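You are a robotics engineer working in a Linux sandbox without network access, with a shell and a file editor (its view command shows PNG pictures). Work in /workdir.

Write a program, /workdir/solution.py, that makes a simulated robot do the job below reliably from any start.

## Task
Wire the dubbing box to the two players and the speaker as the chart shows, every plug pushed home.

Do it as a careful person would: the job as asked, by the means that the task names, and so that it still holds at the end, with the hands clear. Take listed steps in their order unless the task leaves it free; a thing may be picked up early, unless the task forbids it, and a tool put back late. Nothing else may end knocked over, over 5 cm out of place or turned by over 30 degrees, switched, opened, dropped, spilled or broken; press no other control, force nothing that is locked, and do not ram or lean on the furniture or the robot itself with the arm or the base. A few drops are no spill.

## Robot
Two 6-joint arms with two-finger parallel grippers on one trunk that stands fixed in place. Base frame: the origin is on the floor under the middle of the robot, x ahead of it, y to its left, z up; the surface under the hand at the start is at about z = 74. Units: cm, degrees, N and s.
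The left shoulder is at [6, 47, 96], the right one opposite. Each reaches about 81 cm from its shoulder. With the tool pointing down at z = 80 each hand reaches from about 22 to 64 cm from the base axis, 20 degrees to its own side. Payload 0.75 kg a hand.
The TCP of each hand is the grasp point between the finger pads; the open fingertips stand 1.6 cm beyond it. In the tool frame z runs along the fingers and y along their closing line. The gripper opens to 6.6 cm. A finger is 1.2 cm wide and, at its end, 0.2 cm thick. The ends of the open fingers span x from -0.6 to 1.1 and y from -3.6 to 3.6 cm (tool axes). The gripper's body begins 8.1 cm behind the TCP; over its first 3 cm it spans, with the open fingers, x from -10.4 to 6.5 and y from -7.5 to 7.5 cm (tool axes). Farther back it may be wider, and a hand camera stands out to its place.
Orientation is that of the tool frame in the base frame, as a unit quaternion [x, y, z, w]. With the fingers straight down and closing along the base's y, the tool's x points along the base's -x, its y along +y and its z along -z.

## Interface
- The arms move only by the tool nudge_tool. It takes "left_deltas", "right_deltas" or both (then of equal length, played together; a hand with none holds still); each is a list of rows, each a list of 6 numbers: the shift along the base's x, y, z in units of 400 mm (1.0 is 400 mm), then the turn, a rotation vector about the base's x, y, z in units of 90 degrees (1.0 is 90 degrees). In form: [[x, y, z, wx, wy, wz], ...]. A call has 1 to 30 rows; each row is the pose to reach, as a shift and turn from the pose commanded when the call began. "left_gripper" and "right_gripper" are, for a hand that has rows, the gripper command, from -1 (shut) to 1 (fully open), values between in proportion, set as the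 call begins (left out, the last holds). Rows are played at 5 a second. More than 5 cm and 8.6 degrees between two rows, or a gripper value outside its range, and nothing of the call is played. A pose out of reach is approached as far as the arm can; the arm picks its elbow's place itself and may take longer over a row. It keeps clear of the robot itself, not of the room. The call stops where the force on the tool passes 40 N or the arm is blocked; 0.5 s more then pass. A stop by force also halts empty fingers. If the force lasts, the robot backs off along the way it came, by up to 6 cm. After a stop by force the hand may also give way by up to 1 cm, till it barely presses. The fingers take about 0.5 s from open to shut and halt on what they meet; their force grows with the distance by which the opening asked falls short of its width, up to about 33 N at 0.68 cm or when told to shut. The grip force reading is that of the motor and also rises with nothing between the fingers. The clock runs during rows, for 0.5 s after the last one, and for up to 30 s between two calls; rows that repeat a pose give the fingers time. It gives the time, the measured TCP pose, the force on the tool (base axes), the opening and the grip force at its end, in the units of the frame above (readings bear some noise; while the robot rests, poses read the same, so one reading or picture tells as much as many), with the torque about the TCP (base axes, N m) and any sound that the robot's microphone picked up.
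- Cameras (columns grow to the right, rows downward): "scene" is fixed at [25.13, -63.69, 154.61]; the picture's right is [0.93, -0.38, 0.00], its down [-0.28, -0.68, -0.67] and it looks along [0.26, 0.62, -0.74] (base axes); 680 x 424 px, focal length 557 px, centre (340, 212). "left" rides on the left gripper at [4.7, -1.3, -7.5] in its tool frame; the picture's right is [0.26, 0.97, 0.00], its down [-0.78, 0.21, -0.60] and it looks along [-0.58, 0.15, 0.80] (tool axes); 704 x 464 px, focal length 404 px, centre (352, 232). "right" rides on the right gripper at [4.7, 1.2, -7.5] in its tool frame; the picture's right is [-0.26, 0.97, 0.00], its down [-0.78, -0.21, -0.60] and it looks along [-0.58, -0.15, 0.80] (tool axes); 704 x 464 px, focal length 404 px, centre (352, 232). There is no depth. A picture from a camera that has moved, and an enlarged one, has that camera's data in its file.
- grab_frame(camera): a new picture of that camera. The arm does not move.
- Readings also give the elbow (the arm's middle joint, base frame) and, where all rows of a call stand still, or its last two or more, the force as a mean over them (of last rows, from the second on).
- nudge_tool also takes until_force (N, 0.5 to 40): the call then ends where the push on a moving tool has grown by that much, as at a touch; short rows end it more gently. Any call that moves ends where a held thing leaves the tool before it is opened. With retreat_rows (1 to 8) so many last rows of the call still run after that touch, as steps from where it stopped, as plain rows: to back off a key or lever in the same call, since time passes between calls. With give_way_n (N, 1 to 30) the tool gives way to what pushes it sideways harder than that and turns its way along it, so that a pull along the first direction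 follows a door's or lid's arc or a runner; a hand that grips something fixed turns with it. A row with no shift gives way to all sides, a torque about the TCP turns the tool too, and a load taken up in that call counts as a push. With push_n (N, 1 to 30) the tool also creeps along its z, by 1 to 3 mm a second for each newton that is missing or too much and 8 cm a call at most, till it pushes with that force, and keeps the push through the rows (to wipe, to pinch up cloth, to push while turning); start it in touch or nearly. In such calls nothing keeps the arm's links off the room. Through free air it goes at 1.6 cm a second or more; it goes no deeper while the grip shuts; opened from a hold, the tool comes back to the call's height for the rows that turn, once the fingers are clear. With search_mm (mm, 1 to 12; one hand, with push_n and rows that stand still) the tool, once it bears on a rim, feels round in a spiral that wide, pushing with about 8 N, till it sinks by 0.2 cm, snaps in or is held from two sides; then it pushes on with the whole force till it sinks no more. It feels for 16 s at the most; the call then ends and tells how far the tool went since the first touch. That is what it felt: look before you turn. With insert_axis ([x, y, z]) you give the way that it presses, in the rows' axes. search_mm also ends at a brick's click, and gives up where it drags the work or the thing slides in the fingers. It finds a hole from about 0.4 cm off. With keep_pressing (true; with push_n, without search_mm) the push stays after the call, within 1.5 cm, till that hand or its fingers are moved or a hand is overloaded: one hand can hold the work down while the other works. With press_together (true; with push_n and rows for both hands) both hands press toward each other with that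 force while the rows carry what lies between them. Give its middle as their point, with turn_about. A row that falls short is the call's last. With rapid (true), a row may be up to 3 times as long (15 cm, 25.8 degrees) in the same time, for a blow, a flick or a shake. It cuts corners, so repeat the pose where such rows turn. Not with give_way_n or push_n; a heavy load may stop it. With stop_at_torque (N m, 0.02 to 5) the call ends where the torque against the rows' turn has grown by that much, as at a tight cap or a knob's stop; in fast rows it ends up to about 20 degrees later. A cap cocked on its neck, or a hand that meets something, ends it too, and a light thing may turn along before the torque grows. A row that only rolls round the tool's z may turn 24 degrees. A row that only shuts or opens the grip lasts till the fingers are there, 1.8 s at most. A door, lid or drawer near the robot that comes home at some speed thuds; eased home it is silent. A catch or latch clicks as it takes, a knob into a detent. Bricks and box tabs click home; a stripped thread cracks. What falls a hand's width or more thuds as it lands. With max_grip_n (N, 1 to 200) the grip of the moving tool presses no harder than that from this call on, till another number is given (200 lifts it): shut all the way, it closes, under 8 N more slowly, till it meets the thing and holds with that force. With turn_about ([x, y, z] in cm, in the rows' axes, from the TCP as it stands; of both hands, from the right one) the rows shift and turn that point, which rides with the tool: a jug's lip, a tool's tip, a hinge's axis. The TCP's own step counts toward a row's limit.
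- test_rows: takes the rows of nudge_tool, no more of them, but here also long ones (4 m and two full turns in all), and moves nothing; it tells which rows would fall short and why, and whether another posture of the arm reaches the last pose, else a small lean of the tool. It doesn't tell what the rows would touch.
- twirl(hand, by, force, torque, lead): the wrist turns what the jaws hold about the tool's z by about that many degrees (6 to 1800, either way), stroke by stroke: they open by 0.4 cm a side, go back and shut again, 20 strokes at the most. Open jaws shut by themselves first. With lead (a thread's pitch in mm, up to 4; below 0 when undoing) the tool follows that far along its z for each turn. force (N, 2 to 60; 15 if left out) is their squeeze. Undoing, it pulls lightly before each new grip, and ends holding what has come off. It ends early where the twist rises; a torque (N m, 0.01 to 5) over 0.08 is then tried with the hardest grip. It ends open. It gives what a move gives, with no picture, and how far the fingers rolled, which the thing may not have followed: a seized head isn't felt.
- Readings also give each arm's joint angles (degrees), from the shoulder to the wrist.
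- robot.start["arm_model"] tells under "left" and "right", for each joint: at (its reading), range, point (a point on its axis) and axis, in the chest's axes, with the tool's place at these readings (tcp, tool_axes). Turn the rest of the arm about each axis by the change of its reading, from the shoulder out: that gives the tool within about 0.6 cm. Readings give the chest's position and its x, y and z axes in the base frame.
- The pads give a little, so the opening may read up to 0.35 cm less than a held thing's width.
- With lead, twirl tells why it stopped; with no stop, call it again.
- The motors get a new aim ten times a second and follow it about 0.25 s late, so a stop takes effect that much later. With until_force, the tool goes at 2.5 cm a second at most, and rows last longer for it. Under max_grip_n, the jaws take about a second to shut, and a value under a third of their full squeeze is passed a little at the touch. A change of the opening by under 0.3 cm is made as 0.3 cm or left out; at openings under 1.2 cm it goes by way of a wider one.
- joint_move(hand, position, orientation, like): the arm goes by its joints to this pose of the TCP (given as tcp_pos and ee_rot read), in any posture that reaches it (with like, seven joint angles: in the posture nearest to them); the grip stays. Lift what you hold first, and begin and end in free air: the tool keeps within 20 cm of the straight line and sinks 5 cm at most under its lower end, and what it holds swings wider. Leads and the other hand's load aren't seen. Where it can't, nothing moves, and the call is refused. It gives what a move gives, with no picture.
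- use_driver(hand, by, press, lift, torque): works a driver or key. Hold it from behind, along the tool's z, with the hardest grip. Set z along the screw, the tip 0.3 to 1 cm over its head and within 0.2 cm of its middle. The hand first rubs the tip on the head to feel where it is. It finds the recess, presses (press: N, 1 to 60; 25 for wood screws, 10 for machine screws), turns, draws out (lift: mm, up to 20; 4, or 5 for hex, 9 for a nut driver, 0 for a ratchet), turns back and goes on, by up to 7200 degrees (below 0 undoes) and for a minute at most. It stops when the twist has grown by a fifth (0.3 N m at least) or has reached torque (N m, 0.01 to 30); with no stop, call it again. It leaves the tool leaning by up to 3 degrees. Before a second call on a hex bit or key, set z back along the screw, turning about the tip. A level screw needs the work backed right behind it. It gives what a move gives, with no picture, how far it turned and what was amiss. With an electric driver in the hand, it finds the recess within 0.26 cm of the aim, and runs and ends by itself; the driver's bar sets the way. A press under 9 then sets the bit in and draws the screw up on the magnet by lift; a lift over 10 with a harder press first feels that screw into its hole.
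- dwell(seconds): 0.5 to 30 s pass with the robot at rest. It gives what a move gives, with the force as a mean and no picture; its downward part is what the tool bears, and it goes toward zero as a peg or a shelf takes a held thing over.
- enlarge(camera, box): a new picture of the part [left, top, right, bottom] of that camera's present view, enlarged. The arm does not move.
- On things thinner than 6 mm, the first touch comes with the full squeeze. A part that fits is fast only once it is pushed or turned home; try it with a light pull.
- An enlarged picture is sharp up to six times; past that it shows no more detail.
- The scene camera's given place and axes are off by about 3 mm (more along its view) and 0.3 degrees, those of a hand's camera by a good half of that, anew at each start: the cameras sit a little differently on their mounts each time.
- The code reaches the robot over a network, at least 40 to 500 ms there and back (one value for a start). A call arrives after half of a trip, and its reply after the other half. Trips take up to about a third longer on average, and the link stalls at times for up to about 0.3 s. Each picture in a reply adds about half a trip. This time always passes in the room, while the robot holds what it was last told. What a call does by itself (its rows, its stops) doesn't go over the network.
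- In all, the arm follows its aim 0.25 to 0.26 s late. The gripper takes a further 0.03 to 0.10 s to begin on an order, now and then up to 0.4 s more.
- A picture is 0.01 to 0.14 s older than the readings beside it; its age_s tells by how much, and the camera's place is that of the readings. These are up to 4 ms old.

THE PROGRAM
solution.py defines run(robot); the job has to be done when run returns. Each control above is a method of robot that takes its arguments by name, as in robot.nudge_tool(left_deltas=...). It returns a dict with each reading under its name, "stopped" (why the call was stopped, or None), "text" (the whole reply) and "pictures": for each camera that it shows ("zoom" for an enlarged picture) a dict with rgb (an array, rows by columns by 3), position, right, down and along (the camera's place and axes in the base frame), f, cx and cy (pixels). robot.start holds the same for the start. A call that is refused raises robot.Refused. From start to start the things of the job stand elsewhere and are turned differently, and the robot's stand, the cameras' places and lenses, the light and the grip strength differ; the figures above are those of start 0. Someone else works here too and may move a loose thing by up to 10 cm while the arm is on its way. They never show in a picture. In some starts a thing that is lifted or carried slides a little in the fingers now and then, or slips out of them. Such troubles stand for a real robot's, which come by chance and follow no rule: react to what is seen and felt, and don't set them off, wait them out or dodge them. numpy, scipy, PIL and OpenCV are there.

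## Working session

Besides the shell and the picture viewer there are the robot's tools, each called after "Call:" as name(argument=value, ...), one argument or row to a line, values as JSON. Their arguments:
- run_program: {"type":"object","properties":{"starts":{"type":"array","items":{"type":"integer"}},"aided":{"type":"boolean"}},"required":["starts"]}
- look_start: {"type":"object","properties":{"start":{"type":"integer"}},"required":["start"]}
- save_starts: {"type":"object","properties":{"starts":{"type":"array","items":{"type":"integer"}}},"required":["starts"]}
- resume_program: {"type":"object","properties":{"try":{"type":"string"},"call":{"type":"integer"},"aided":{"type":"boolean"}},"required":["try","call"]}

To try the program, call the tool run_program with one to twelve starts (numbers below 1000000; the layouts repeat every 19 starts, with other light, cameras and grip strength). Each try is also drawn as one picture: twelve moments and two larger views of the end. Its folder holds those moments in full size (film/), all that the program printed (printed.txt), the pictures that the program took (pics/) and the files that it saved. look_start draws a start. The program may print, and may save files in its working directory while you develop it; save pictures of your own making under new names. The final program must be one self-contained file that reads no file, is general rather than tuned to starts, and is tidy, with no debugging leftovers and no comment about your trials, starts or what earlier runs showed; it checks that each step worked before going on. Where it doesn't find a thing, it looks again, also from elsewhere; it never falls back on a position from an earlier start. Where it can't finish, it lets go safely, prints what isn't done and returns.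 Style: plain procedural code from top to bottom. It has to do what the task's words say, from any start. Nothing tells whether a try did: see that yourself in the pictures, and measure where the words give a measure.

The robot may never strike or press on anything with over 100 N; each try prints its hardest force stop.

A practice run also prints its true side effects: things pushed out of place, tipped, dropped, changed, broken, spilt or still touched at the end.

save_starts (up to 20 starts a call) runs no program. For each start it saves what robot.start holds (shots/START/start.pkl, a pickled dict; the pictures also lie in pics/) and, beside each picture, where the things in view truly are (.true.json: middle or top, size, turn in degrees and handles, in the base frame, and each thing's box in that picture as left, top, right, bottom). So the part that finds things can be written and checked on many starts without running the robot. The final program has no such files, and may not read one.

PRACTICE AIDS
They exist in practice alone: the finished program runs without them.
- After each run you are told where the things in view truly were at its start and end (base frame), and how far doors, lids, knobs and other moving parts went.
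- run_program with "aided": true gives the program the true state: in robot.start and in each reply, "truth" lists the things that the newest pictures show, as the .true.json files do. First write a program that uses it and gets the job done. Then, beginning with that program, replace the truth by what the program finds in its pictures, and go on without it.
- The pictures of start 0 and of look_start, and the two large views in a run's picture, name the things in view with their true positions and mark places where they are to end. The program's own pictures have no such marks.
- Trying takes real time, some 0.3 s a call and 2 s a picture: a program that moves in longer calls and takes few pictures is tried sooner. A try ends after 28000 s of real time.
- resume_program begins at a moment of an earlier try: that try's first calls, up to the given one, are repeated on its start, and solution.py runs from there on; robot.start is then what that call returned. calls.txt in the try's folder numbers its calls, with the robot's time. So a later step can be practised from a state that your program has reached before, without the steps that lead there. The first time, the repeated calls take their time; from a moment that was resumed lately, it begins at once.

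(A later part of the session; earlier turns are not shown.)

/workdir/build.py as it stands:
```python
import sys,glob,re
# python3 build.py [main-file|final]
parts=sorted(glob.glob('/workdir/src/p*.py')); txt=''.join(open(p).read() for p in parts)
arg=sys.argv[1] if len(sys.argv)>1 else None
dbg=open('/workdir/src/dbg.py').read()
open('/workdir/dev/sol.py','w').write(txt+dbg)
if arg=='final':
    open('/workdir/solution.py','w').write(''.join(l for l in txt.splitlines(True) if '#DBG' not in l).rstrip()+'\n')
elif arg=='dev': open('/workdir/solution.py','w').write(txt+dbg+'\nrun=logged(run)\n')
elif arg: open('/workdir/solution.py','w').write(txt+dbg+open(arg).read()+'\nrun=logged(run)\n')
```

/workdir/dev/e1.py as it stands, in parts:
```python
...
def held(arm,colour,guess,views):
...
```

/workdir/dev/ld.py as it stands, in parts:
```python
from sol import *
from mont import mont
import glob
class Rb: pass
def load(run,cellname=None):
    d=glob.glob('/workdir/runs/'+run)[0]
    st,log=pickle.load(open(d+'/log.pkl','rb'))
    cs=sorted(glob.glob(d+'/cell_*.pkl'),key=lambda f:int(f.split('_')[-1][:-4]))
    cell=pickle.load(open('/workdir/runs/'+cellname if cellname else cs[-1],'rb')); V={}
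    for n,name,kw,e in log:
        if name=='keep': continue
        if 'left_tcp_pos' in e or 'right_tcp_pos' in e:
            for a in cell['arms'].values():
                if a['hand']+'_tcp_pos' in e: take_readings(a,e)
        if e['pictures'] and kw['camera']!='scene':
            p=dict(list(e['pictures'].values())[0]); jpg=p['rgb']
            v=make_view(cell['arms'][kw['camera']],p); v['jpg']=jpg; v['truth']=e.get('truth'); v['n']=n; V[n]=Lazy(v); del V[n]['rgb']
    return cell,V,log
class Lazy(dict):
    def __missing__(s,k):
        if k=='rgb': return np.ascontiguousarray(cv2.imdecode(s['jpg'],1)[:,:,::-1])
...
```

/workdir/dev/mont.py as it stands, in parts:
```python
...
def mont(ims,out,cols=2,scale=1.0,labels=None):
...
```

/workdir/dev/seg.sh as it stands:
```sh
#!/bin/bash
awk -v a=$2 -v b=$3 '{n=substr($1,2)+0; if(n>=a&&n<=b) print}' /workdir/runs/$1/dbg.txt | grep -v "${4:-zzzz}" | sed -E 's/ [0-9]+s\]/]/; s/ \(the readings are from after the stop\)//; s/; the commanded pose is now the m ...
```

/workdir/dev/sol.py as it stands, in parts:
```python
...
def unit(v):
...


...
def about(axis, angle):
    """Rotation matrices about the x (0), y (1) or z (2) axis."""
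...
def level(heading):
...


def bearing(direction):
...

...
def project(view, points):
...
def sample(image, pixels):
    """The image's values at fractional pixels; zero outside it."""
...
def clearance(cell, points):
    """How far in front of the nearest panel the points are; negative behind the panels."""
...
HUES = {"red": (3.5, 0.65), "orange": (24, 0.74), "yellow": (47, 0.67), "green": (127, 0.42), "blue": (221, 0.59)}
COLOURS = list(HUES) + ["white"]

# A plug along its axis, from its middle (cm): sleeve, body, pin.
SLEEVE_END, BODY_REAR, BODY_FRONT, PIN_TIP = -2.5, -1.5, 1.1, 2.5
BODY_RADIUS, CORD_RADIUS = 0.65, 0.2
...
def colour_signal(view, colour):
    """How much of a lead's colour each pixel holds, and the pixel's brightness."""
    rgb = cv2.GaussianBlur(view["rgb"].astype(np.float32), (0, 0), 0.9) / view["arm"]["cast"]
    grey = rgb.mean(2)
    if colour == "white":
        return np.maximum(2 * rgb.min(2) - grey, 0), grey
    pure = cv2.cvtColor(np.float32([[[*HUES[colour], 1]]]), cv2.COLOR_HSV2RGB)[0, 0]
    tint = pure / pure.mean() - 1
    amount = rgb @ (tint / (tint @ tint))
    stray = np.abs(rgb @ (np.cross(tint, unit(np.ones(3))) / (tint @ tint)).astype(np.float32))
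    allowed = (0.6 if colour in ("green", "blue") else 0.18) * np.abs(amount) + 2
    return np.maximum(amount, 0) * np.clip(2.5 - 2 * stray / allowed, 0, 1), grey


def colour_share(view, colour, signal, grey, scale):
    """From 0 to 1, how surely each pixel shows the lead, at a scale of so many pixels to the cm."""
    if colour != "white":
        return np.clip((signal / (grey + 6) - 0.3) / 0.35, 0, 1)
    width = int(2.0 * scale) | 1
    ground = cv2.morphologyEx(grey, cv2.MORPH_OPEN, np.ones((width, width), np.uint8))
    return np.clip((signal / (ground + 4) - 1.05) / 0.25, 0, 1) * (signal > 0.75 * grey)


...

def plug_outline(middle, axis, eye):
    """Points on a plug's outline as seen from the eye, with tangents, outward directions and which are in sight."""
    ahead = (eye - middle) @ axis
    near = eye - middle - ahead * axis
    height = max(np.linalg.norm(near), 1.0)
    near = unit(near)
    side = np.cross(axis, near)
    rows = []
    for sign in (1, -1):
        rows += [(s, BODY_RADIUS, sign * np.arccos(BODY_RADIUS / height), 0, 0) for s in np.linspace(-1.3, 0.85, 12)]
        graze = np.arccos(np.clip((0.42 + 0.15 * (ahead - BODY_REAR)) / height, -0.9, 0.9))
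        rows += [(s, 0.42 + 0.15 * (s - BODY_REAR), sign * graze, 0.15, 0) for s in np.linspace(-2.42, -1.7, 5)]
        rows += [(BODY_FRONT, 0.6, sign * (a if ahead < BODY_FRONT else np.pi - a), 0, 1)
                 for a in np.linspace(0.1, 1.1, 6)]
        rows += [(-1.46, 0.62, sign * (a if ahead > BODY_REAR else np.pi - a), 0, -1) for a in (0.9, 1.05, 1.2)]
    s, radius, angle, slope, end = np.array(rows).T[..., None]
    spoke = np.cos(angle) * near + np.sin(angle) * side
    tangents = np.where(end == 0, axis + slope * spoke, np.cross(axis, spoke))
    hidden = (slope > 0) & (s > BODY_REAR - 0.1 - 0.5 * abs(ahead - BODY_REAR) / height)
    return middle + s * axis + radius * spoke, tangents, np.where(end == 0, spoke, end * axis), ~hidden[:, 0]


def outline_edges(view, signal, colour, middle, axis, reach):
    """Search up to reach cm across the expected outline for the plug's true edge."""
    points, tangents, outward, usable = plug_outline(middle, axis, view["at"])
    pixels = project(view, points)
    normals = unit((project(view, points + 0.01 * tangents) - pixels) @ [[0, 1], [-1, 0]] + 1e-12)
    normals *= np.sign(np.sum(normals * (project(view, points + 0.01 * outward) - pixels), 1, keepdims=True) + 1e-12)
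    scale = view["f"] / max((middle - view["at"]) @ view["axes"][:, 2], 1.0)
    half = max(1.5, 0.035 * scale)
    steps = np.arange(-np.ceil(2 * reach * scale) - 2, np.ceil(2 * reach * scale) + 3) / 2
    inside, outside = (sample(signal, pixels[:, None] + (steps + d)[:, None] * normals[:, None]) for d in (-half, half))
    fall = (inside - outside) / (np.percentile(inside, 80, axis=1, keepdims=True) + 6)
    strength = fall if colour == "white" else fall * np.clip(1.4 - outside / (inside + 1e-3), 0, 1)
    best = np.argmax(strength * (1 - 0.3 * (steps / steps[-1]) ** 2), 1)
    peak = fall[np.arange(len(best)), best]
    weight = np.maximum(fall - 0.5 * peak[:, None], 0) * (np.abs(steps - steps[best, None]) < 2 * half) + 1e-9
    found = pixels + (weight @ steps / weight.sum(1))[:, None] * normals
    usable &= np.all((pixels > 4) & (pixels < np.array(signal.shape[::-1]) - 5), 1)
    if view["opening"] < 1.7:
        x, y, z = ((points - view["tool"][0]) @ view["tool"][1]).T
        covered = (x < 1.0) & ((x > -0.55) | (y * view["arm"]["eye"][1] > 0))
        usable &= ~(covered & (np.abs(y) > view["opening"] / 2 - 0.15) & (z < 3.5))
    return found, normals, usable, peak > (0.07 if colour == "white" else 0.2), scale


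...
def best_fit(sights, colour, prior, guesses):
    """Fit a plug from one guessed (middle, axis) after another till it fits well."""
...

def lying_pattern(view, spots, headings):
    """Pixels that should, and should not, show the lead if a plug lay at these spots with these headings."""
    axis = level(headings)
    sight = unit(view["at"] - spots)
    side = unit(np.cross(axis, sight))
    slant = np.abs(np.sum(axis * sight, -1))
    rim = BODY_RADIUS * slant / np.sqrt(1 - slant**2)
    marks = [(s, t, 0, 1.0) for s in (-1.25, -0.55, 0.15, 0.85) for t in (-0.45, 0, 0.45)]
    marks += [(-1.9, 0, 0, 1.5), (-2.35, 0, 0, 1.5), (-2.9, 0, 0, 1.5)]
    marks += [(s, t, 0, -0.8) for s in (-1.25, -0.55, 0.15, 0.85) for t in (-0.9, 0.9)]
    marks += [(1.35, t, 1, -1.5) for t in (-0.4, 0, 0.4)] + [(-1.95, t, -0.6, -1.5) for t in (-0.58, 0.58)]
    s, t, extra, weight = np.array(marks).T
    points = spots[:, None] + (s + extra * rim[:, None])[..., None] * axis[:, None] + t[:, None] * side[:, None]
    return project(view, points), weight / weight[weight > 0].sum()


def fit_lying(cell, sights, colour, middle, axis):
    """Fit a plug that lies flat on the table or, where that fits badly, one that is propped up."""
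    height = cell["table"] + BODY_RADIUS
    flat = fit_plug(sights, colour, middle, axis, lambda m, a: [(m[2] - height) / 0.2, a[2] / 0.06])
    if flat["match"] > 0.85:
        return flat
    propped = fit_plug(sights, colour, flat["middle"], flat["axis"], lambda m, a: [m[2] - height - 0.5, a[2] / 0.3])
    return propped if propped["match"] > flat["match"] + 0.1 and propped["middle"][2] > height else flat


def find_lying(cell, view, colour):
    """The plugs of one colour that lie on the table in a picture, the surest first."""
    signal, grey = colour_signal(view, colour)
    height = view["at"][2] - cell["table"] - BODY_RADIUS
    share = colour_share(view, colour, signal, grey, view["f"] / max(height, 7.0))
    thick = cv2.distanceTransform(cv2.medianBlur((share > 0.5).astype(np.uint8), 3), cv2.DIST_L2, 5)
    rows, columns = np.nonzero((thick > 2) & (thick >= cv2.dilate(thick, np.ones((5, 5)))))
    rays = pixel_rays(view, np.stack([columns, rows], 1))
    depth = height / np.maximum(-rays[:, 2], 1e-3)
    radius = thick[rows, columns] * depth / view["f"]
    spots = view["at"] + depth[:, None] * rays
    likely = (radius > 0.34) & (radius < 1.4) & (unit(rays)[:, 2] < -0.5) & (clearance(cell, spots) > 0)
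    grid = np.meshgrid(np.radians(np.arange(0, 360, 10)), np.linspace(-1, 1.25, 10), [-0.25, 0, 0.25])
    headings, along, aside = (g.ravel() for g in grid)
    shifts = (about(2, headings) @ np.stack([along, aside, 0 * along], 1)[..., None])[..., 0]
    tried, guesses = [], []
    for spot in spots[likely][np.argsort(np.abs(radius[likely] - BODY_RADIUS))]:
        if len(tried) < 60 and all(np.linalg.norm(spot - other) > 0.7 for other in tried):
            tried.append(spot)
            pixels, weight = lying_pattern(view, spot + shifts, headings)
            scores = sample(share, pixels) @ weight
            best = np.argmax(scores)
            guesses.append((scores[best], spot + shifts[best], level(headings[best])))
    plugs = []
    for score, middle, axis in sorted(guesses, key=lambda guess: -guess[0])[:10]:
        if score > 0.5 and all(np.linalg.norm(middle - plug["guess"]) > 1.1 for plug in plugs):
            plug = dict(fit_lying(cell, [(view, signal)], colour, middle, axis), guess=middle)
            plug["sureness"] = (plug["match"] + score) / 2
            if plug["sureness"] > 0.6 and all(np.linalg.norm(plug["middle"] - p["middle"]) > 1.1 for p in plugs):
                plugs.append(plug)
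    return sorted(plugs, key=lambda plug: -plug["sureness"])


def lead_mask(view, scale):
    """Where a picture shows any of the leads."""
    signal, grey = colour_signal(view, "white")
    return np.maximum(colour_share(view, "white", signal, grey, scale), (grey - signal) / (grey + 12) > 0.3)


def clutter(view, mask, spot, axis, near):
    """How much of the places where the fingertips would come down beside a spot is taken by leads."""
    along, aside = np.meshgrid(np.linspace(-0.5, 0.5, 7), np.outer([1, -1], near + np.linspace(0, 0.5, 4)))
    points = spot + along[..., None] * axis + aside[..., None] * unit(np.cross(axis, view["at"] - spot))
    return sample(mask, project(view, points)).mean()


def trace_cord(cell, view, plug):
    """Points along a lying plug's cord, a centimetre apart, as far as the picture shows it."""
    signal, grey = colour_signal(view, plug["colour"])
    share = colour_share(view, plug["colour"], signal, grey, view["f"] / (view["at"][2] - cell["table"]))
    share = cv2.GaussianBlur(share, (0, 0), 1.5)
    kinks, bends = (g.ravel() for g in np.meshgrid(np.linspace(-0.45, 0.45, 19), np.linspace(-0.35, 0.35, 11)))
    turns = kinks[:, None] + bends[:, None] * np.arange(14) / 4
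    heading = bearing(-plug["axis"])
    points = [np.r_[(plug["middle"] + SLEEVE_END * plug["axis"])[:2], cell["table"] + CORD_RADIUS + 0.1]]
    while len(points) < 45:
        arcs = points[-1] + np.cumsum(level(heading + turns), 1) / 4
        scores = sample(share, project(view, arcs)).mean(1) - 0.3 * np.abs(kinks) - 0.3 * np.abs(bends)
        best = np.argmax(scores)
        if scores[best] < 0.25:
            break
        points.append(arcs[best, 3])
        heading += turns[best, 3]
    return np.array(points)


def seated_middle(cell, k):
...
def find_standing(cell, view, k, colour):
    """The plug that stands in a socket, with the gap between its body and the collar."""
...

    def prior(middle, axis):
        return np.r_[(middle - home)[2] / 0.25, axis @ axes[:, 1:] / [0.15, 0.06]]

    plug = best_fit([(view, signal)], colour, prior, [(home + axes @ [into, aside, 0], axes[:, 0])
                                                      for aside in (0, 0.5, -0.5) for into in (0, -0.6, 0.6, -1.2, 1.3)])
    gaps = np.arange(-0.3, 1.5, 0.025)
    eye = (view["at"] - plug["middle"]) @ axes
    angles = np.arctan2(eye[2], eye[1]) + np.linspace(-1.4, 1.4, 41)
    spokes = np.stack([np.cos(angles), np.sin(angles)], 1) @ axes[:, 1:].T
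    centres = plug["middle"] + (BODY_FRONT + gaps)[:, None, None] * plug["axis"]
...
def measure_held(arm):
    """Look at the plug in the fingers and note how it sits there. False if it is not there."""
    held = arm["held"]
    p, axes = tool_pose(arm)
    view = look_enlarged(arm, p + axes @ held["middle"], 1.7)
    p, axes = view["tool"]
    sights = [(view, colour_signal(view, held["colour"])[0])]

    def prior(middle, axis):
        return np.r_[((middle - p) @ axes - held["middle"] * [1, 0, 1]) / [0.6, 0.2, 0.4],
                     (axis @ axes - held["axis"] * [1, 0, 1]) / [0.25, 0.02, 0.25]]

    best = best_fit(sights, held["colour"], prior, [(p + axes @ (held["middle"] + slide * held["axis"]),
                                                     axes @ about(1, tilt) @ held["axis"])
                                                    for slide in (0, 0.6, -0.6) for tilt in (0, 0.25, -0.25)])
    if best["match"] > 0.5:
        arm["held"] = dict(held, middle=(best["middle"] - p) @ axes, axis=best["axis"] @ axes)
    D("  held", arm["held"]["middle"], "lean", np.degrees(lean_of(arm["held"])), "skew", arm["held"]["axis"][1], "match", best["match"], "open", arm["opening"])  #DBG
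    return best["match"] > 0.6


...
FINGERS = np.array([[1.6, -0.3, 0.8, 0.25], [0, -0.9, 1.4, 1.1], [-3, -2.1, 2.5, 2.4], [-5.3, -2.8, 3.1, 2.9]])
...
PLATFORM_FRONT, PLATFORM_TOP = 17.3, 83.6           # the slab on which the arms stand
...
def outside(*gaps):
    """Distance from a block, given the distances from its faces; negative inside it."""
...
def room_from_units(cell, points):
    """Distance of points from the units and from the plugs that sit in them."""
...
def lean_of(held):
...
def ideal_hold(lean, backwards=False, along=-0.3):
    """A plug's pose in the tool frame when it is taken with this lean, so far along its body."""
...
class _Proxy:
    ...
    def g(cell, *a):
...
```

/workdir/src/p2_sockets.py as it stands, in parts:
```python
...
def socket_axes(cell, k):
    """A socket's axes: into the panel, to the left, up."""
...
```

```bash
cd /workdir; mv src/p3_plugs.py src/p4_plugs.py; mv src/p4_room.py src/p3_room.py; python3 - <<'E'
s=open('src/p4_plugs.py').read()
s='\n'+s
s=s.replace('''        return np.maximum(2 * rgb.min(2) - grey, 0), grey
''','''        red, green, blue = np.moveaxis(np.log(rgb + 6), 2, 0)
        pale = np.clip((0.32 - red + blue) / 0.12, 0, 1) * np.clip(2 - np.abs(green - 0.7 * red - 0.3 * blue) / 0.06, 0, 1)
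        return grey * pale * np.exp(WARMTH * np.minimum(red - blue, 0.15)), grey
''')
s=s.replace('''COLOURS = list(HUES) + ["white"]
''','''WARMTH = 6.0    # how much the white lead's cream tint counts, beside its brightness, against the grey table
''')
old=s[s.index('def colour_share('):s.index('def plug_outline(')]
s=s.replace(old,'''def table_points(cell, view, pixels, height=0.0):
    """Where the pixels' rays come down to that height above the table."""
    rays = np.concatenate([(pixels - view["centre"]) / view["f"], np.ones(pixels.shape[:-1] + (1,))], -1) @ view["axes"].T
    return view["at"] + rays * (cell["table"] + height - view["at"][2]) / np.minimum(rays[..., 2:], -0.01)


def in_sight(cell, view, points):
    """Which points of the table a picture shows, with neither a finger nor the robot's platform in the way."""
    p, axes = view["tool"]
    pixels, rays = project(view, points), points - view["at"]
    seen = np.all((pixels > -1) & (pixels < view["arm"]["size"]), -1) & (clearance(cell, points) > 0)
    seen &= view["at"][0] + rays[..., 0] * (PLATFORM_TOP - view["at"][2]) / np.minimum(rays[..., 2], -0.01) > PLATFORM_FRONT
    eye, rays = (view["at"] - p) @ axes, rays @ axes
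    for z in np.linspace(-4, 1.8, 14):
        low, high, thickness = (np.interp(z, FINGERS[::-1, 0], sizes) for sizes in FINGERS[::-1, 1:].T)
        x, y, _ = np.moveaxis(eye + rays * (z - eye[2]) / np.maximum(rays[..., 2:], 0.01), -1, 0)
        seen &= outside(low - x, x - high, np.abs(np.abs(y) - (view["opening"] + thickness) / 2) - thickness / 2) > 0.15
    return seen


def colour_share(cell, view, colour):
    """From 0 to 1, how surely each pixel shows a lead. White is what stands out from the table round it."""
    signal, grey = colour_signal(view, colour)
    if colour != "white":
        return np.clip((signal / (grey + 6) - 0.3) / 0.35, 0, 1)
    step = int(np.clip(0.6 * view["f"] / (view["at"][2] - cell["table"]), 8, 24))
    pixels = np.moveaxis(np.mgrid[step // 2:grey.shape[0]:step, step // 2:grey.shape[1]:step][::-1], 0, -1)
    values = sample(signal, pixels)
    bare = in_sight(cell, view, table_points(cell, view, pixels)) & (values > 0.5 * sample(grey, pixels))
    around = np.lib.stride_tricks.sliding_window_view(np.pad(np.where(bare, values, 999), 5, constant_values=999), (11, 11))
    around = np.sort(around.reshape(bare.shape + (-1,)), -1)
    ground = np.take_along_axis(around, np.sum(around < 999, -1, keepdims=True) // 2, -1)[..., 0]
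    return np.clip((signal / (cv2.resize(ground, grey.shape[::-1]) + 2) - 1.15) / 0.2, 0, 1)


''')
old=s[s.index('def find_lying('):s.index('def clutter(')]
s=s.replace(old,'''def find_lying(cell, view, colour):
    """The plugs of one colour that lie on the table, or hang low over it, in a picture; the surest first."""
    share, sights = colour_share(cell, view, colour), [(view, colour_signal(view, colour)[0])]
    thick = cv2.distanceTransform(cv2.medianBlur((share > 0.5).astype(np.uint8), 3), cv2.DIST_L2, 5)
    rows, columns = np.nonzero((thick > 2) & (thick >= cv2.dilate(thick, np.ones((5, 5)))))
    spots = table_points(cell, view, np.stack([columns, rows], 1), BODY_RADIUS)
    radius = thick[rows, columns] * ((spots - view["at"]) @ view["axes"][:, 2]) / view["f"]
    likely = (radius > 0.34) & (radius < 1.4) & (unit(spots - view["at"])[:, 2] < -0.55) & (clearance(cell, spots) > 0)
    grid = np.meshgrid(np.radians(np.arange(0, 360, 10)), np.linspace(-1, 1.25, 10), [-0.25, 0, 0.25])
    headings, along, aside = (g.ravel() for g in grid)
    shifts = (about(2, headings) @ np.stack([along, aside, 0 * along], 1)[..., None])[..., 0]
    tried, guesses = [], []
    for spot in spots[likely][np.argsort(np.abs(radius[likely] - BODY_RADIUS))]:
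        if len(tried) < 60 and all(np.linalg.norm(spot - other) > 0.7 for other in tried):
            tried.append(spot)
            for lift in (0, 1.5, 3):
                middles = spot + lift * (view["at"] - spot) / (view["at"] - spot)[2] + shifts
                pixels, weight = lying_pattern(view, middles, headings)
                scores = sample(share, pixels) @ weight - 0.025 * lift
                best = np.argmax(scores)
                guesses.append((scores[best], spot + shifts[best], middles[best], level(headings[best])))
    plugs, tried = [], []
    for score, spot, middle, axis in sorted(guesses, key=lambda guess: -guess[0]):
        if score > 0.45 and len(tried) < 8 and all(np.linalg.norm(spot - other) > 1.1 for other in tried):
            tried.append(spot)
            plug = fit_lying(cell, sights, colour, middle, axis)
            plug["sureness"] = (plug["match"] + score) / 2
            if plug["sureness"] > 0.6 and all(np.linalg.norm(plug["middle"] - p["middle"]) > 1.1 for p in plugs):
                plugs.append(plug)
    return sorted(plugs, key=lambda plug: -plug["sureness"])


def lead_mask(cell, view):
    """Where a picture shows any of the leads."""
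    return np.max([colour_share(cell, view, colour) for colour in [*HUES, "white"]], 0)


''')
s=s.replace('''    signal, grey = colour_signal(view, plug["colour"])
    share = colour_share(view, plug["colour"], signal, grey, view["f"] / (view["at"][2] - cell["table"]))
    share = cv2.GaussianBlur(share, (0, 0), 1.5)
''','''    share = cv2.GaussianBlur(colour_share(cell, view, plug["colour"]), (0, 0), 1.5)
''')
s=s.replace('peak > (0.07 if colour == "white" else 0.2)','peak > (0.12 if colour == "white" else 0.2)')
open('src/p4_plugs.py','w').write(s)
E
python3 build.py; cat > dev/t11.py <<'E'
# score find_lying against truth on logged views
import sys; sys.path.insert(0,'/workdir/dev')
from ld import *
import sol
run,colour=sys.argv[1:3]
cell,V,log=load(run); tp=[];fp=[];miss=[]; t0=time.time(); n=0
for k,v in V.items():
    if v['f']>450 or k<30 or v['opening']<4: continue
    v=dict(v,rgb=v['rgb']); n+=1
    T=[np.array(t['centre']) for t in v['truth'] or [] if t['name']==colour+' plug']
    F=find_lying(cell,v,colour)
    d=lambda f,t: np.linalg.norm(np.cross(t-v['at'],unit(f['middle']-v['at'])))
    for f in F:
        if all(d(f,t)>2.0 for t in T): fp.append((round(float(f['sureness']),2),k))
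    for t in T:
        if t[2]<77.9 and in_sight(cell,v,t+np.array([[2,2,0],[2,-2,0],[-2,2,0],[-2,-2,0],[0,0,0.]])).all() and unit(t-v['at'])[2]<-0.62:
            m=[f for f in F if d(f,t)<2.0]
            if m: tp.append((round(float(m[0]['sureness']),2),k))
            else: miss.append(k)
print(run,colour,'views',n,'%.2fs each'%((time.time()-t0)/n),'hit',len(tp),'median',np.median([a for a,_ in tp]),'worst',sorted(tp)[:6],'\n  miss',miss,'\n  false',len(fp),sorted(fp)[::-1][:8])
E
(python3 dev/t11.py 013_start0 white; python3 dev/t11.py 013_start1 white) > /tmp/a.txt 2>&1 & (python3 dev/t11.py 013_start13 white; python3 dev/t11.py 013_start8 white) > /tmp/b.txt 2>&1; wait; cat /tmp/a.txt /tmp/b.txt
```

```text
013_start0 white views 106 0.10s each hit 37 median 1.0 worst [(0.83, 242), (0.85, 236), (0.86, 223), (0.86, 708), (0.89, 210), (0.92, 244)] 
  miss [] 
  false 66 [(0.9, 745), (0.82, 622), (0.8, 639), (0.78, 642), (0.77, 642), (0.77, 348), (0.76, 557), (0.76, 487)]
013_start1 white views 67 0.17s each hit 30 median 0.975 worst [(0.86, 235), (0.94, 34), (0.95, 98), (0.95, 231), (0.96, 168), (0.96, 223)] 
  miss [] 
  false 91 [(0.95, 291), (0.91, 96), (0.89, 448), (0.89, 342), (0.87, 291), (0.85, 221), (0.83, 261), (0.82, 432)]
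013_start13 white views 65 0.12s each hit 20 median 0.975 worst [(0.82, 340), (0.95, 135), (0.95, 183), (0.95, 310), (0.96, 117), (0.96, 165)] 
  miss [] 
  false 59 [(0.81, 37), (0.76, 585), (0.75, 487), (0.75, 308), (0.75, 32), (0.74, 323), (0.73, 338), (0.73, 39)]
013_start8 white views 144 0.16s each hit 30 median 0.95 worst [(0.71, 426), (0.77, 367), (0.82, 351), (0.84, 367), (0.86, 336), (0.89, 351)] 
  miss [] 
  false 196 [(0.93, 194), (0.87, 41), (0.85, 351), (0.85, 199), (0.83, 391), (0.81, 848), (0.81, 265), (0.8, 176)]
```

```bash
cd /workdir; cat > dev/t12.py <<'E'
# crops of detections: args colour, then run:n ...
import sys; sys.path.insert(0,'/workdir/dev')
from ld import *
colour=sys.argv[1]; ims=[];labs=[]; cache={}
for a in sys.argv[2:]:
    run,k=a.split(':'); k=int(k)
    if run not in cache: cache={run:load(run)}
    cell,V,log=cache[run]; v=dict(V[k],rgb=V[k]['rgb'])
    T=[np.array(t['centre']) for t in v['truth'] or [] if t['name']==colour+' plug']
    sh=colour_share(cell,v,colour)
    for f in [f for f in find_lying(cell,v,colour) if all(np.linalg.norm(np.cross(t-v['at'],unit(f['middle']-v['at'])))>2 for t in T)][:1]:
        c=project(v,f['middle']); r=4.5*v['f']/((f['middle']-v['at'])@v['axes'][:,2]); M=np.array([[100/r,0,100-c[0]*100/r],[0,100/r,100-c[1]*100/r]])
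        im=cv2.warpAffine(np.ascontiguousarray(v['rgb'][:,:,::-1]),M,(200,200)); s=cv2.cvtColor(cv2.warpAffine((sh*255).astype(np.uint8),M,(200,200)),8)
        for p in project(v,plug_outline(f['middle'],f['axis'],v['at'])[0]): cv2.circle(s,tuple((M@np.r_[p,1]).astype(int).tolist()),1,(0,0,255))
        ims.append(np.hstack([im,s])); labs.append('%d %.2f h%.1f c%.0f'%(k,f['sureness'],f['middle'][2]-cell['table'],clearance(cell,f['middle'])))
mont(ims,'/workdir/view/m.png',3,1.0,labs)
E
python3 dev/t12.py white 013_start0:745 013_start0:622 013_start1:291 013_start1:96 013_start1:448 013_start1:342 013_start1:221 013_start13:37 013_start8:194 013_start8:41 013_start8:351 013_start8:199
```

```text
(no output)
```

View /workdir/view/m.png

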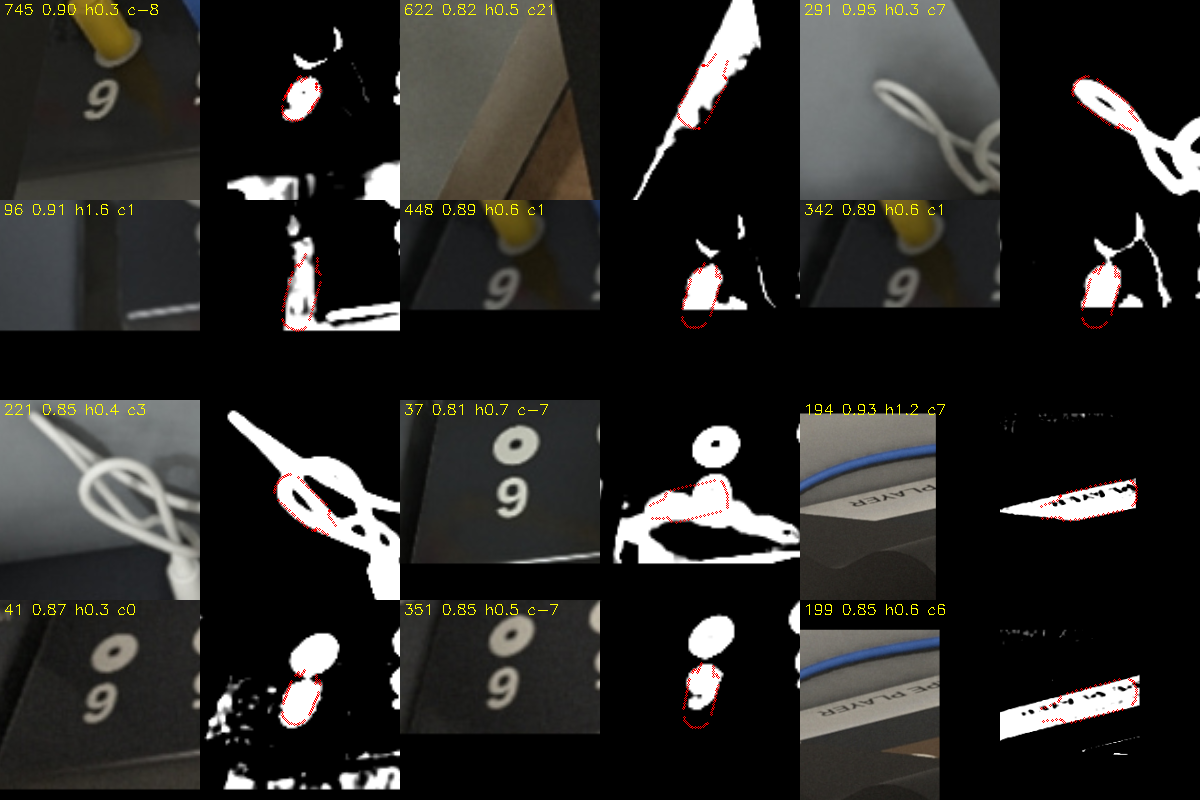

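```bash
cd /workdir; python3 - <<'E'
s=open('src/p4_plugs.py').read()
old=s[s.index('    """Which points of the table a picture shows'):s.index('    eye, rays = (view["at"] - p) @ axes, rays @ axes')]
s=s.replace(old,'''    """Which points of the table a picture shows, with no unit, finger or part of the robot's platform in the way."""
    p, axes = view["tool"]
    pixels, rays = project(view, points), points - view["at"]
    upward = rays / np.minimum(rays[..., 2:], -0.01)
    seen = np.all((pixels > -1) & (pixels < view["arm"]["size"]), -1) & (clearance(cell, points) > 0)
    seen &= (points + upward * (PLATFORM_TOP - points[..., 2:]))[..., 0] > PLATFORM_FRONT - 0.5
    for height in (1.5, 3.5, 6, 9):
        seen &= room_from_units(cell, points + height * upward) > 0
''')
s=s.replace('''(unit(spots - view["at"])[:, 2] < -0.55) & (clearance(cell, spots) > 0)''','''(unit(spots - view["at"])[:, 2] < -0.55) & in_sight(cell, view, spots)''')
s=s.replace('''scores = sample(share, pixels) @ weight - 0.025 * lift''','''scores = (sample(share - 0.5, pixels) + 0.5) @ weight - 0.025 * lift''')
open('src/p4_plugs.py','w').write(s)
E
python3 build.py; (for r in 0 1; do for c in white green; do python3 dev/t11.py 013_start$r $c; done; done) > /tmp/a.txt 2>&1 & (for r in 13; do for c in white green orange yellow red blue; do python3 dev/t11.py 013_start$r $c; done; done) > /tmp/b.txt 2>&1; wait; cat /tmp/a.txt /tmp/b.txt | tr -d '\n' | sed 's/013_start/\n/g'
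```

```text
0 white views 106 0.09s each hit 37 median 1.0 worst [(0.83, 242), (0.85, 236), (0.86, 223), (0.86, 708), (0.89, 210), (0.92, 244)]   miss []   false 32 [(0.82, 622), (0.77, 642), (0.76, 296), (0.72, 279), (0.71, 752), (0.71, 642), (0.7, 658), (0.69, 622)]
0 green views 106 0.04s each hit 24 median 1.0 worst [(0.95, 945), (0.95, 948), (0.96, 964), (0.97, 942), (0.97, 961), (0.99, 30)]   miss []   false 2 [(0.63, 262), (0.61, 859)]
1 white views 67 0.14s each hit 30 median 0.975 worst [(0.86, 235), (0.94, 34), (0.95, 98), (0.95, 231), (0.96, 168), (0.96, 223)]   miss []   false 60 [(0.95, 291), (0.85, 221), (0.83, 261), (0.82, 219), (0.81, 466), (0.8, 432), (0.78, 588), (0.77, 509)]
1 green views 67 0.04s each hit 9 median 1.0 worst [(0.96, 591), (1.0, 32), (1.0, 32), (1.0, 541), (1.0, 541), (1.0, 543)]   miss []   false 2 [(0.63, 32), (0.6, 541)]
13 white views 65 0.08s each hit 20 median 0.975 worst [(0.82, 340), (0.95, 135), (0.95, 183), (0.95, 310), (0.96, 117), (0.96, 165)]   miss []   false 28 [(0.76, 702), (0.75, 308), (0.7, 585), (0.7, 487), (0.69, 523), (0.68, 718), (0.68, 523), (0.68, 489)]
13 green views 65 0.04s each hit 4 median 0.985 worst [(0.96, 658), (0.98, 487), (0.99, 658), (1.0, 660)]   miss []   false 0 []
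numpy/_core/fromnumeric.py:3860: RuntimeWarning: Mean of empty slice.  return _methods._mean(a, axis=axis, dtype=dtype,
numpy/_core/_methods.py:144: RuntimeWarning: invalid value encountered in scalar divide  ret = ret.dtype.type(ret / rcount)
13 orange views 65 0.07s each hit 0 median nan worst []   miss []   false 25 [(1.0, 629), (1.0, 627), (1.0, 588), (1.0, 585), (1.0, 572), (1.0, 570), (1.0, 568), (1.0, 555)]
13 yellow views 65 0.04s each hit 7 median 1.0 worst [(0.98, 183), (0.99, 426), (1.0, 37), (1.0, 37), (1.0, 394), (1.0, 394)]   miss []   false 3 [(0.7, 709), (0.66, 711), (0.63, 711)]
13 red views 65 0.05s each hit 7 median 1.0 worst [(0.98, 41), (0.99, 39), (0.99, 41), (1.0, 39), (1.0, 43), (1.0, 84)]   miss []   false 7 [(0.73, 323), (0.69, 338), (0.66, 133), (0.63, 523), (0.63, 308), (0.6, 568), (0.6, 181)]
13 blue views 65 0.05s each hit 12 median 1.0 worst [(0.98, 489), (0.99, 470), (0.99, 492), (1.0, 30), (1.0, 454), (1.0, 454)]   miss []   false 1 [(0.62, 711)]
```

```bash
cd /workdir; cat > dev/t13.py <<'E'
# re-measure held plugs on logged zoom views
import sys,re; sys.path.insert(0,'/workdir/dev')
from ld import *
import sol
sol.D=lambda *a:None
colour=sys.argv[1]; ims=[];labs=[]
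for run in sys.argv[3:]:
    cell,V,log=load(run); cur=None; out=[]
    for l in open(f'/workdir/runs/{run}/dbg.txt'):
        m=re.search(r'PLAN (\w+) .*\[(-?\d+)\. +(\d+)',l)
        if m: cur=m[1]; lean=np.radians(float(m[2])); back=int(m[3])>0; held=dict(ideal_hold(lean,back),colour=cur)
        m=re.match(r'\[(\d+) .*  held (\[.*\]) lean (\S+) .*match (\S+) open (\S+)',l)
        if m and cur==colour:
            k=int(m[1]); v=dict(V[k],rgb=V[k]['rgb']); arm=v['arm']; arm['read']=v['read']; arm['held']=held
            sol.look_enlarged=lambda *a:v
            keep=[]; bf=best_fit
            sol.best_fit=lambda *a:(keep.append(bf(*a)),keep[-1])[1]
            sol.measure_held(arm); held=arm['held']; f=keep[0]
            out.append('%d %s>%.2f %s %.0f'%(k,m[4],f['match'],held['middle'].round(2),np.degrees(lean_of(held))))
            if f['match']<float(sys.argv[2]):
                c=project(v,f['middle']); r=3*v['f']/((f['middle']-v['at'])@v['axes'][:,2]); M=np.array([[100/r,0,100-c[0]*100/r],[0,100/r,100-c[1]*100/r]])
                im=cv2.warpAffine(np.ascontiguousarray(v['rgb'][:,:,::-1]),M,(200,200)); sg=f['sights'][0][1]; s=cv2.cvtColor(cv2.warpAffine((sg*255/sg.max()).astype(np.uint8),M,(200,200)),8)
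                o=outline_edges(v,sg,colour,f['middle'],f['axis'],0.06)
                for p,u,st in zip(project(v,plug_outline(f['middle'],f['axis'],v['at'])[0]),o[2],o[3]):
                    if u: cv2.circle(s,tuple((M@np.r_[p,1]).astype(int).tolist()),1,(0,200,0) if st else (0,0,255))
                ims.append(np.hstack([im,s])); labs.append('%d %.2f'%(k,f['match']))
    print(run,' | '.join(re.sub(' +',' ',o) for o in out))
if ims: mont(ims[:12],'/workdir/view/m.png',3,1.0,labs)
E
python3 dev/t13.py white 0.8 013_start0 013_start1 013_start13
```

```text
013_start0 230 0.56>0.93 [ 0.7 -0.11 0.95] 28 | 256 0.57>1.00 [0.27 0.14 1.37] 19 | 273 0.8>0.80 [-0.93 0.09 1.37] 18 | 290 0.46>0.88 [0.59 0.14 1.43] 24 | 307 0.77>0.88 [0.22 0.11 1.36] 26 | 310 0.69>0.89 [0.24 0.11 1.34] 26 | 325 1.0>1.00 [0.23 0.11 1.34] 26 | 375 0.52>0.66 [ 1.18 -0.15 0.99] 23
013_start1 175 0.88>0.88 [-0.05 -0.09 1.36] 24 | 178 0.92>0.84 [-0.05 -0.09 1.36] 24 | 186 0.84>0.80 [-0.04 -0.1 1.36] 23 | 195 0.81>0.76 [-0.07 -0.1 1.39] 24 | 209 0.92>0.92 [-0.03 -0.1 1.35] 23
013_start13 126 0.46>0.70 [0.68 0.15 0.93] 17 | 145 0.64>0.85 [0.15 0.03 1.6 ] 22 | 148 0.69>0.92 [ 0.39 -0. 1.18] 25 | 175 0.67>0.93 [0.3 0.15 1.36] 19 | 190 0.68>0.80 [0.01 0.15 1.61] 23 | 193 0.84>0.88 [0.06 0.17 1.51] 24 | 204 1.0>1.00 [0.07 0.17 1.49] 21 | 218 0.92>1.00 [0.11 0.17 1.45] 21 | 231 0.88>0.92 [0.08 0.18 1.3 ] 24 | 235 0.72>0.76 [0.08 0.18 1.29] 25 | 248 0.72>0.72 [0.07 0.17 1.32] 24 | 259 0.84>1.00 [0.08 0.17 1.27] 20 | 272 1.0>1.00 [0.08 0.17 1.26] 20 | 282 1.0>0.84 [0.07 0.17 1.28] 20 | 293 1.0>1.00 [0.08 0.17 1.24] 17 | 317 0.35>1.00 [0.53 0.16 1.34] 26 | 332 0.37>0.96 [0.4 0.16 1.28] 24 | 360 0.85>0.92 [-0.83 0.18 1.54] 25 | 363 0.8>0.76 [-0.8 0.18 1.5 ] 25 | 374 0.68>0.80 [-0.77 0.19 1.45] 26 | 390 0.88>0.92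 [-0.72 0.17 1.23] 18
```

View /workdir/view/m.png

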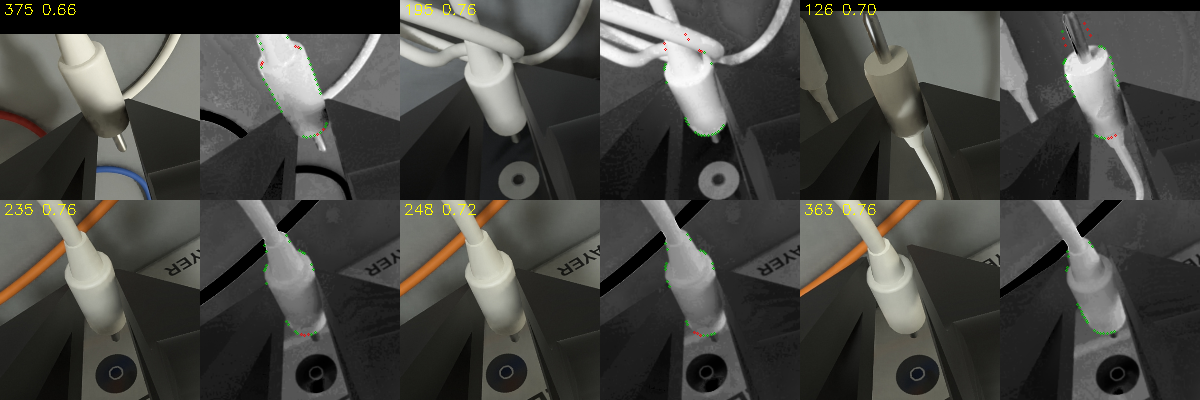

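```bash
cd /workdir; python3 - <<'E'
s=open('src/p4_plugs.py').read()
old=s[s.index('def lying_pattern('):s.index('def fit_lying(')]
s=s.replace(old,'''def plug_likeness(view, share, middles, axes):
    """Up to 1, how much the lead's colour lies in the shape of a plug, for each of these poses."""
    sight = unit(view["at"] - middles)
    side = unit(np.cross(axes, sight))
    slant = np.abs(np.sum(axes * sight, -1))
    rim = BODY_RADIUS * slant / np.sqrt(1.01 - slant**2)
    marks = [(s, t, 0, 1.0) for s in (-1.25, -0.55, 0.15, 0.85) for t in (-0.45, 0, 0.45)]
    marks += [(-1.9, 0, 0, 1.5), (-2.35, 0, 0, 1.5), (-2.9, 0, 0, 1.5)]
    marks += [(s, t, 0, -0.8) for s in (-1.25, -0.55, 0.15, 0.85) for t in (-0.9, 0.9)]
    marks += [(1.35, t, 1, -1.5) for t in (-0.4, 0.4)] + [(-1.95, t, -0.6, -1.5) for t in (-0.58, 0.58)]
    marks += [(1.35, 0, 1, -0.7), (2.9, 0, 0, -1.0)]
    s, t, extra, weight = np.array(marks).T
    points = middles[:, None] + (s + extra * rim[:, None])[..., None] * axes[:, None] + t[:, None] * side[:, None]
    return (sample(share - 0.5, project(view, points)) + 0.5) @ weight / weight[weight > 0].sum()


def reversed_plug(middle, axis):
    """The pose of a plug that has its body in the same place but points the other way."""
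    return middle + (BODY_FRONT + BODY_REAR) * axis, -axis


''')
s=s.replace('''                pixels, weight = lying_pattern(view, middles, headings)
                scores = (sample(share - 0.5, pixels) + 0.5) @ weight - 0.025 * lift
''','''                scores = plug_likeness(view, share, middles, level(headings)) - 0.025 * lift
''')
s=s.replace('''            plug = fit_lying(cell, sights, colour, middle, axis)
            plug["sureness"] = (plug["match"] + score) / 2
''','''            fits = [fit_lying(cell, sights, colour, *pose) for pose in ((middle, axis), reversed_plug(middle, axis))]
            for fit in fits:
                fit["sureness"] = (fit["match"] + plug_likeness(view, share, fit["middle"][None], fit["axis"][None])[0]) / 2
            plug = max(fits, key=lambda fit: fit["sureness"])
''')
old=s[s.index('    def prior(middle, axis):\n        return np.r_[((middle - p) @ axes'):s.index('    if best["match"] > 0.5:')]
s=s.replace(old,'''    def prior(middle, axis):
        axis = axis @ axes * np.sign(axis @ axes @ held["axis"])
        return np.r_[((middle - p) @ axes - held["middle"] * [1, 0, 1]) / [0.6, 0.2, 0.4],
                     (axis - held["axis"] * [1, 0, 1]) / [0.25, 0.02, 0.25]]

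    guesses = [(p + axes @ (held["middle"] + slide * held["axis"]), axes @ about(1, tilt) @ held["axis"])
               for slide in (0, 0.6, -0.6) for tilt in (0, 0.25, -0.25)]
    best = best_fit(sights, held["colour"], prior, guesses + [reversed_plug(*guesses[0])])
''')
open('src/p4_plugs.py','w').write(s)
E
python3 build.py; (for r in 0 1; do python3 dev/t11.py 013_start$r white; done) > /tmp/a.txt 2>&1 & (python3 dev/t11.py 013_start13 white; python3 dev/t11.py 013_start13 red; python3 dev/t11.py 013_start8 white) > /tmp/b.txt 2>&1; wait; cat /tmp/a.txt /tmp/b.txt | tr -d '\n' | sed 's/013_start/\n/g'; echo
cat > dev/t14.py <<'E'
# find_standing on logged views that show seated plugs from near
import sys,re; sys.path.insert(0,'/workdir/dev')
from ld import *
for run in sys.argv[1:]:
    cell,V,log=load(run); out=[]
    if run=='013_start13': print([(f['middle'],np.degrees(bearing(f['axis'])),f['sureness']) for f in find_lying(cell,V[119],'white')])
    home={int(m[3]):(int(m[1]),m[2]) for m in re.finditer(r'\[(\d+) \S+ +HOME \w+ (\w+) (\d+) \d+ True',open(f'/workdir/runs/{run}/dbg.txt').read())}
    for k,(n0,col) in home.items():
        c=0
        for n,v in V.items():
            m=seated_middle(cell,k); px=project(v,m)
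            if n>n0+2 and v['f']<450 and np.linalg.norm(v['at']-m)<27 and np.all(px>50) and np.all(px<[650,410]) and (v['at']-m)@socket_axes(cell,k)[:,0]<-5 and c<2 and in_sight(dict(cell,plugged={}),v,m):
                f=find_standing(cell,v,k,col); c+=1; out.append('%d %s%d d%.0f g%.2f m%.2f r%.2f'%(n,col[0],k,np.linalg.norm(v['at']-m),f['gap'],f['match'],f['rim']))
    print(run,' | '.join(out))
E
python3 dev/t14.py 013_start0 013_start1 013_start13
```

```text
0 white views 106 0.10s each hit 37 median 0.98 worst [(0.79, 242), (0.82, 708), (0.84, 223), (0.84, 236), (0.85, 249), (0.88, 244)]   miss []   false 12 [(0.73, 622), (0.73, 279), (0.72, 296), (0.71, 642), (0.69, 388), (0.68, 642), (0.68, 622), (0.65, 343)]
1 white views 67 0.16s each hit 30 median 0.98 worst [(0.91, 34), (0.93, 98), (0.96, 34), (0.96, 98), (0.96, 466), (0.96, 509)]   miss []   false 38 [(0.94, 291), (0.84, 261), (0.83, 219), (0.81, 432), (0.78, 221), (0.77, 466), (0.74, 588), (0.72, 432)]
13 white views 65 0.11s each hit 20 median 0.98 worst [(0.91, 165), (0.97, 37), (0.98, 117), (0.98, 119), (0.98, 135), (0.98, 181)]   miss []   false 13 [(0.73, 585), (0.7, 487), (0.7, 308), (0.69, 702), (0.68, 523), (0.67, 523), (0.67, 489), (0.67, 426)]
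13 red views 65 0.07s each hit 7 median 1.0 worst [(0.98, 41), (0.99, 41), (1.0, 39), (1.0, 39), (1.0, 43), (1.0, 84)]   miss []   false 2 [(0.61, 568), (0.6, 338)]
8 white views 144 0.14s each hit 30 median 0.92 worst [(0.68, 426), (0.73, 367), (0.81, 351), (0.84, 336), (0.84, 376), (0.85, 218)]   miss []   false 42 [(0.78, 820), (0.76, 367), (0.75, 826), (0.74, 838), (0.74, 391), (0.73, 367), (0.72, 796), (0.69, 744)]
013_start0 437 r3 d19 g0.08 m1.00 r0.99 | 213 r2 d24 g-0.05 m1.00 r0.93 | 439 r2 d24 g-0.05 m1.00 r0.98 | 743 y8 d25 g0.15 m1.00 r0.91 | 743 b7 d26 g0.15 m1.00 r0.94 | 769 b10 d18 g0.08 m0.70 r0.32 | 771 b10 d12 g0.03 m1.00 r0.71
013_start1 
[(array([ 26.67, -34.46,  74.79]), np.float64(81.82297700765913), np.float64(0.9787878787878788)), (array([ 22.76, -33.91,  74.78]), np.float64(82.23314548498671), np.float64(0.7587878787878788))]
013_start13 631 r2 d24 g-0.10 m0.88 r0.70
```

```bash
cd /workdir
for r in 0 1 13 8; do echo "== $r"; grep -E "pick along|bad grip|  down|  held|LOST" runs/013_start$r/dbg.txt | python3 -c "
import sys,re
o=[];p=0
for l in sys.stdin:
    m=re.search(r'^\[(\d+).*pick along (\S+) clutter (\S+).* h (\S+) pitch (\S+) (\S+)',l)
    if m: o.append('%s c%s h%s'%(m[1],m[3],m[4])); p=1
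    elif p and 'bad' in l: o[-1]+=' BAD'+l.split('grip')[1].rstrip(); p=0
    elif p and 'held' in l: o[-1]+=' ok'; p=0
print(' | '.join(o))"; done; W=200 dev/seg.sh 013_start0 350 362
```

```text
== 0
45 c0.55 h0.51 BAD 0.22 0.7 | 57 c0.52 h0.55 ok | 90 c0.5 h0.51 ok | 106 c0.19 h0.44 ok | 146 c0.0 h0.38 ok | 225 c0.1 h0.65 ok | 251 c0.37 h0.49 ok | 268 c0.21 h0.45 ok | 285 c0.25 h0.46 ok | 302 c0.14 h0.44 ok | 333 c0.78 h0.58 BAD 0.45 0.17 | 356 c0.24 h0.56 BAD 0.23 0.0 | 370 c0.35 h0.22 ok | 393 c0.48 h0.66 BAD -0.07 0.23 | 405 c0.02 h0.5 ok | 439 c0.0 h0.57 ok | 472 c0.15 h0.42 ok | 491 c0.02 h0.34 ok | 510 c0.02 h0.5 ok | 561 c0.05 h0.67 ok | 591 c0.22 h0.52 ok | 626 c0.0 h0.37 ok | 646 c0.0 h0.4 ok | 663 c0.0 h0.59 ok | 712 c0.5 h0.75 ok | 771 c0.01 h3.99 | 798 c0.03 h4.03 | 813 c0.65 h0.64 ok | 844 c0.15 h0.44 ok | 861 c0.0 h0.42 ok | 892 c0.08 h0.35 ok | 950 c0.43 h0.64 ok | 966 c0.34 h0.77 ok
== 1
45 c0.37 h0.61 ok | 114 c0.0 h0.42 ok | 170 c0.44 h0.74 ok | 265 c0.17 h0.82 ok | 295 c0.18 h0.72 ok | 329 c0.45 h0.59 ok | 349 c0.44 h0.52 ok | 366 c0.0 h0.74 ok | 398 c0.01 h0.89 ok | 436 c0.0 h0.65 ok | 455 c0.0 h0.64 ok | 471 c0.0 h0.68 ok | 513 c0.16 h0.7 ok | 545 c0.16 h0.56 ok | 577 c0.04 h0.62 ok | 593 c0.06 h0.94 ok
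== 13
45 c0.12 h0.66 ok | 88 c0.22 h0.49 ok | 121 c0.08 h0.4 ok | 140 c0.27 h0.44 ok | 170 c0.21 h0.46 ok | 185 c0.18 h0.53 ok | 226 c0.0 h0.58 ok | 312 c0.1 h0.5 ok | 327 c0.09 h0.51 ok | 355 c0.08 h0.63 ok | 398 c0.21 h0.44 ok | 430 c0.13 h0.51 ok | 458 c0.12 h0.6 ok | 476 c0.0 h0.37 ok | 494 c0.0 h0.62 ok | 527 c0.0 h0.42 ok | 557 c0.16 h0.5 ok | 574 c0.0 h0.47 ok | 590 c0.0 h0.45 ok | 631 c0.0 h0.45 ok | 662 c0.05 h0.46 ok
== 8
45 c0.17 h0.37 ok | 75 c0.08 h0.42 ok | 180 c0.45 h3.68 | 201 c0.05 h4.24 ok | 222 c0.37 h1.48 | 269 c0.0 h0.25 ok | 305 c0.22 h0.39 ok | 340 c0.0 h0.5 ok | 355 c0.21 h0.48 ok | 435 c0.39 h0.32 ok | 470 c0.0 h0.63 ok | 505 c0.06 h0.39 ok | 539 c0.27 h0.44 ok | 571 c0.37 h0.41 ok | 587 c0.0 h0.44 ok | 650 c0.0 h0.43 ok | 666 c0.31 h1.07 | 677 c0.0 h0.44 ok | 698 c0.81 h0.49 | 717 c0.77 h0.46 ok | 761 c0.07 h0.48 ok
[350]   close 0.0 [([48.75, 12.33, 74.27] 52, 0.79), ([36.64, 0.98, 74.91] -78, 0.71), ([40.14, 5.96, 75.08] 70, 0.65), ([36.61, 2.91, 74.95] 82, 0.65)] [[54.9, 13.9, 78.2], [36.4, 1.5, 74.7]]
[350]  PLAN white left direct port 2 [37. 0. -7.] 6.61
[353]   close 0.0 [([36.5, 1.31, 74.82] 101, 0.94), ([25.6, -10.74, 74.92] -141, 0.7), ([40.02, 4.27, 74.35] -1, 0.67), ([43.14, 3.55, 75.2] 177, 0.65), ([48.99, 3.19, 74.99] -2, 0.61)] [[54.9, 13.9, 
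[356]   pick along -0.3 clutter 0.24 refit [0. -0. 0.] h 0.56 pitch -0.0 0.96 0.96
[360]   down [-5.01 8.65 0.23] [8.2 -13.9 11.2]
[361]   bad grip 0.23 0.0
```

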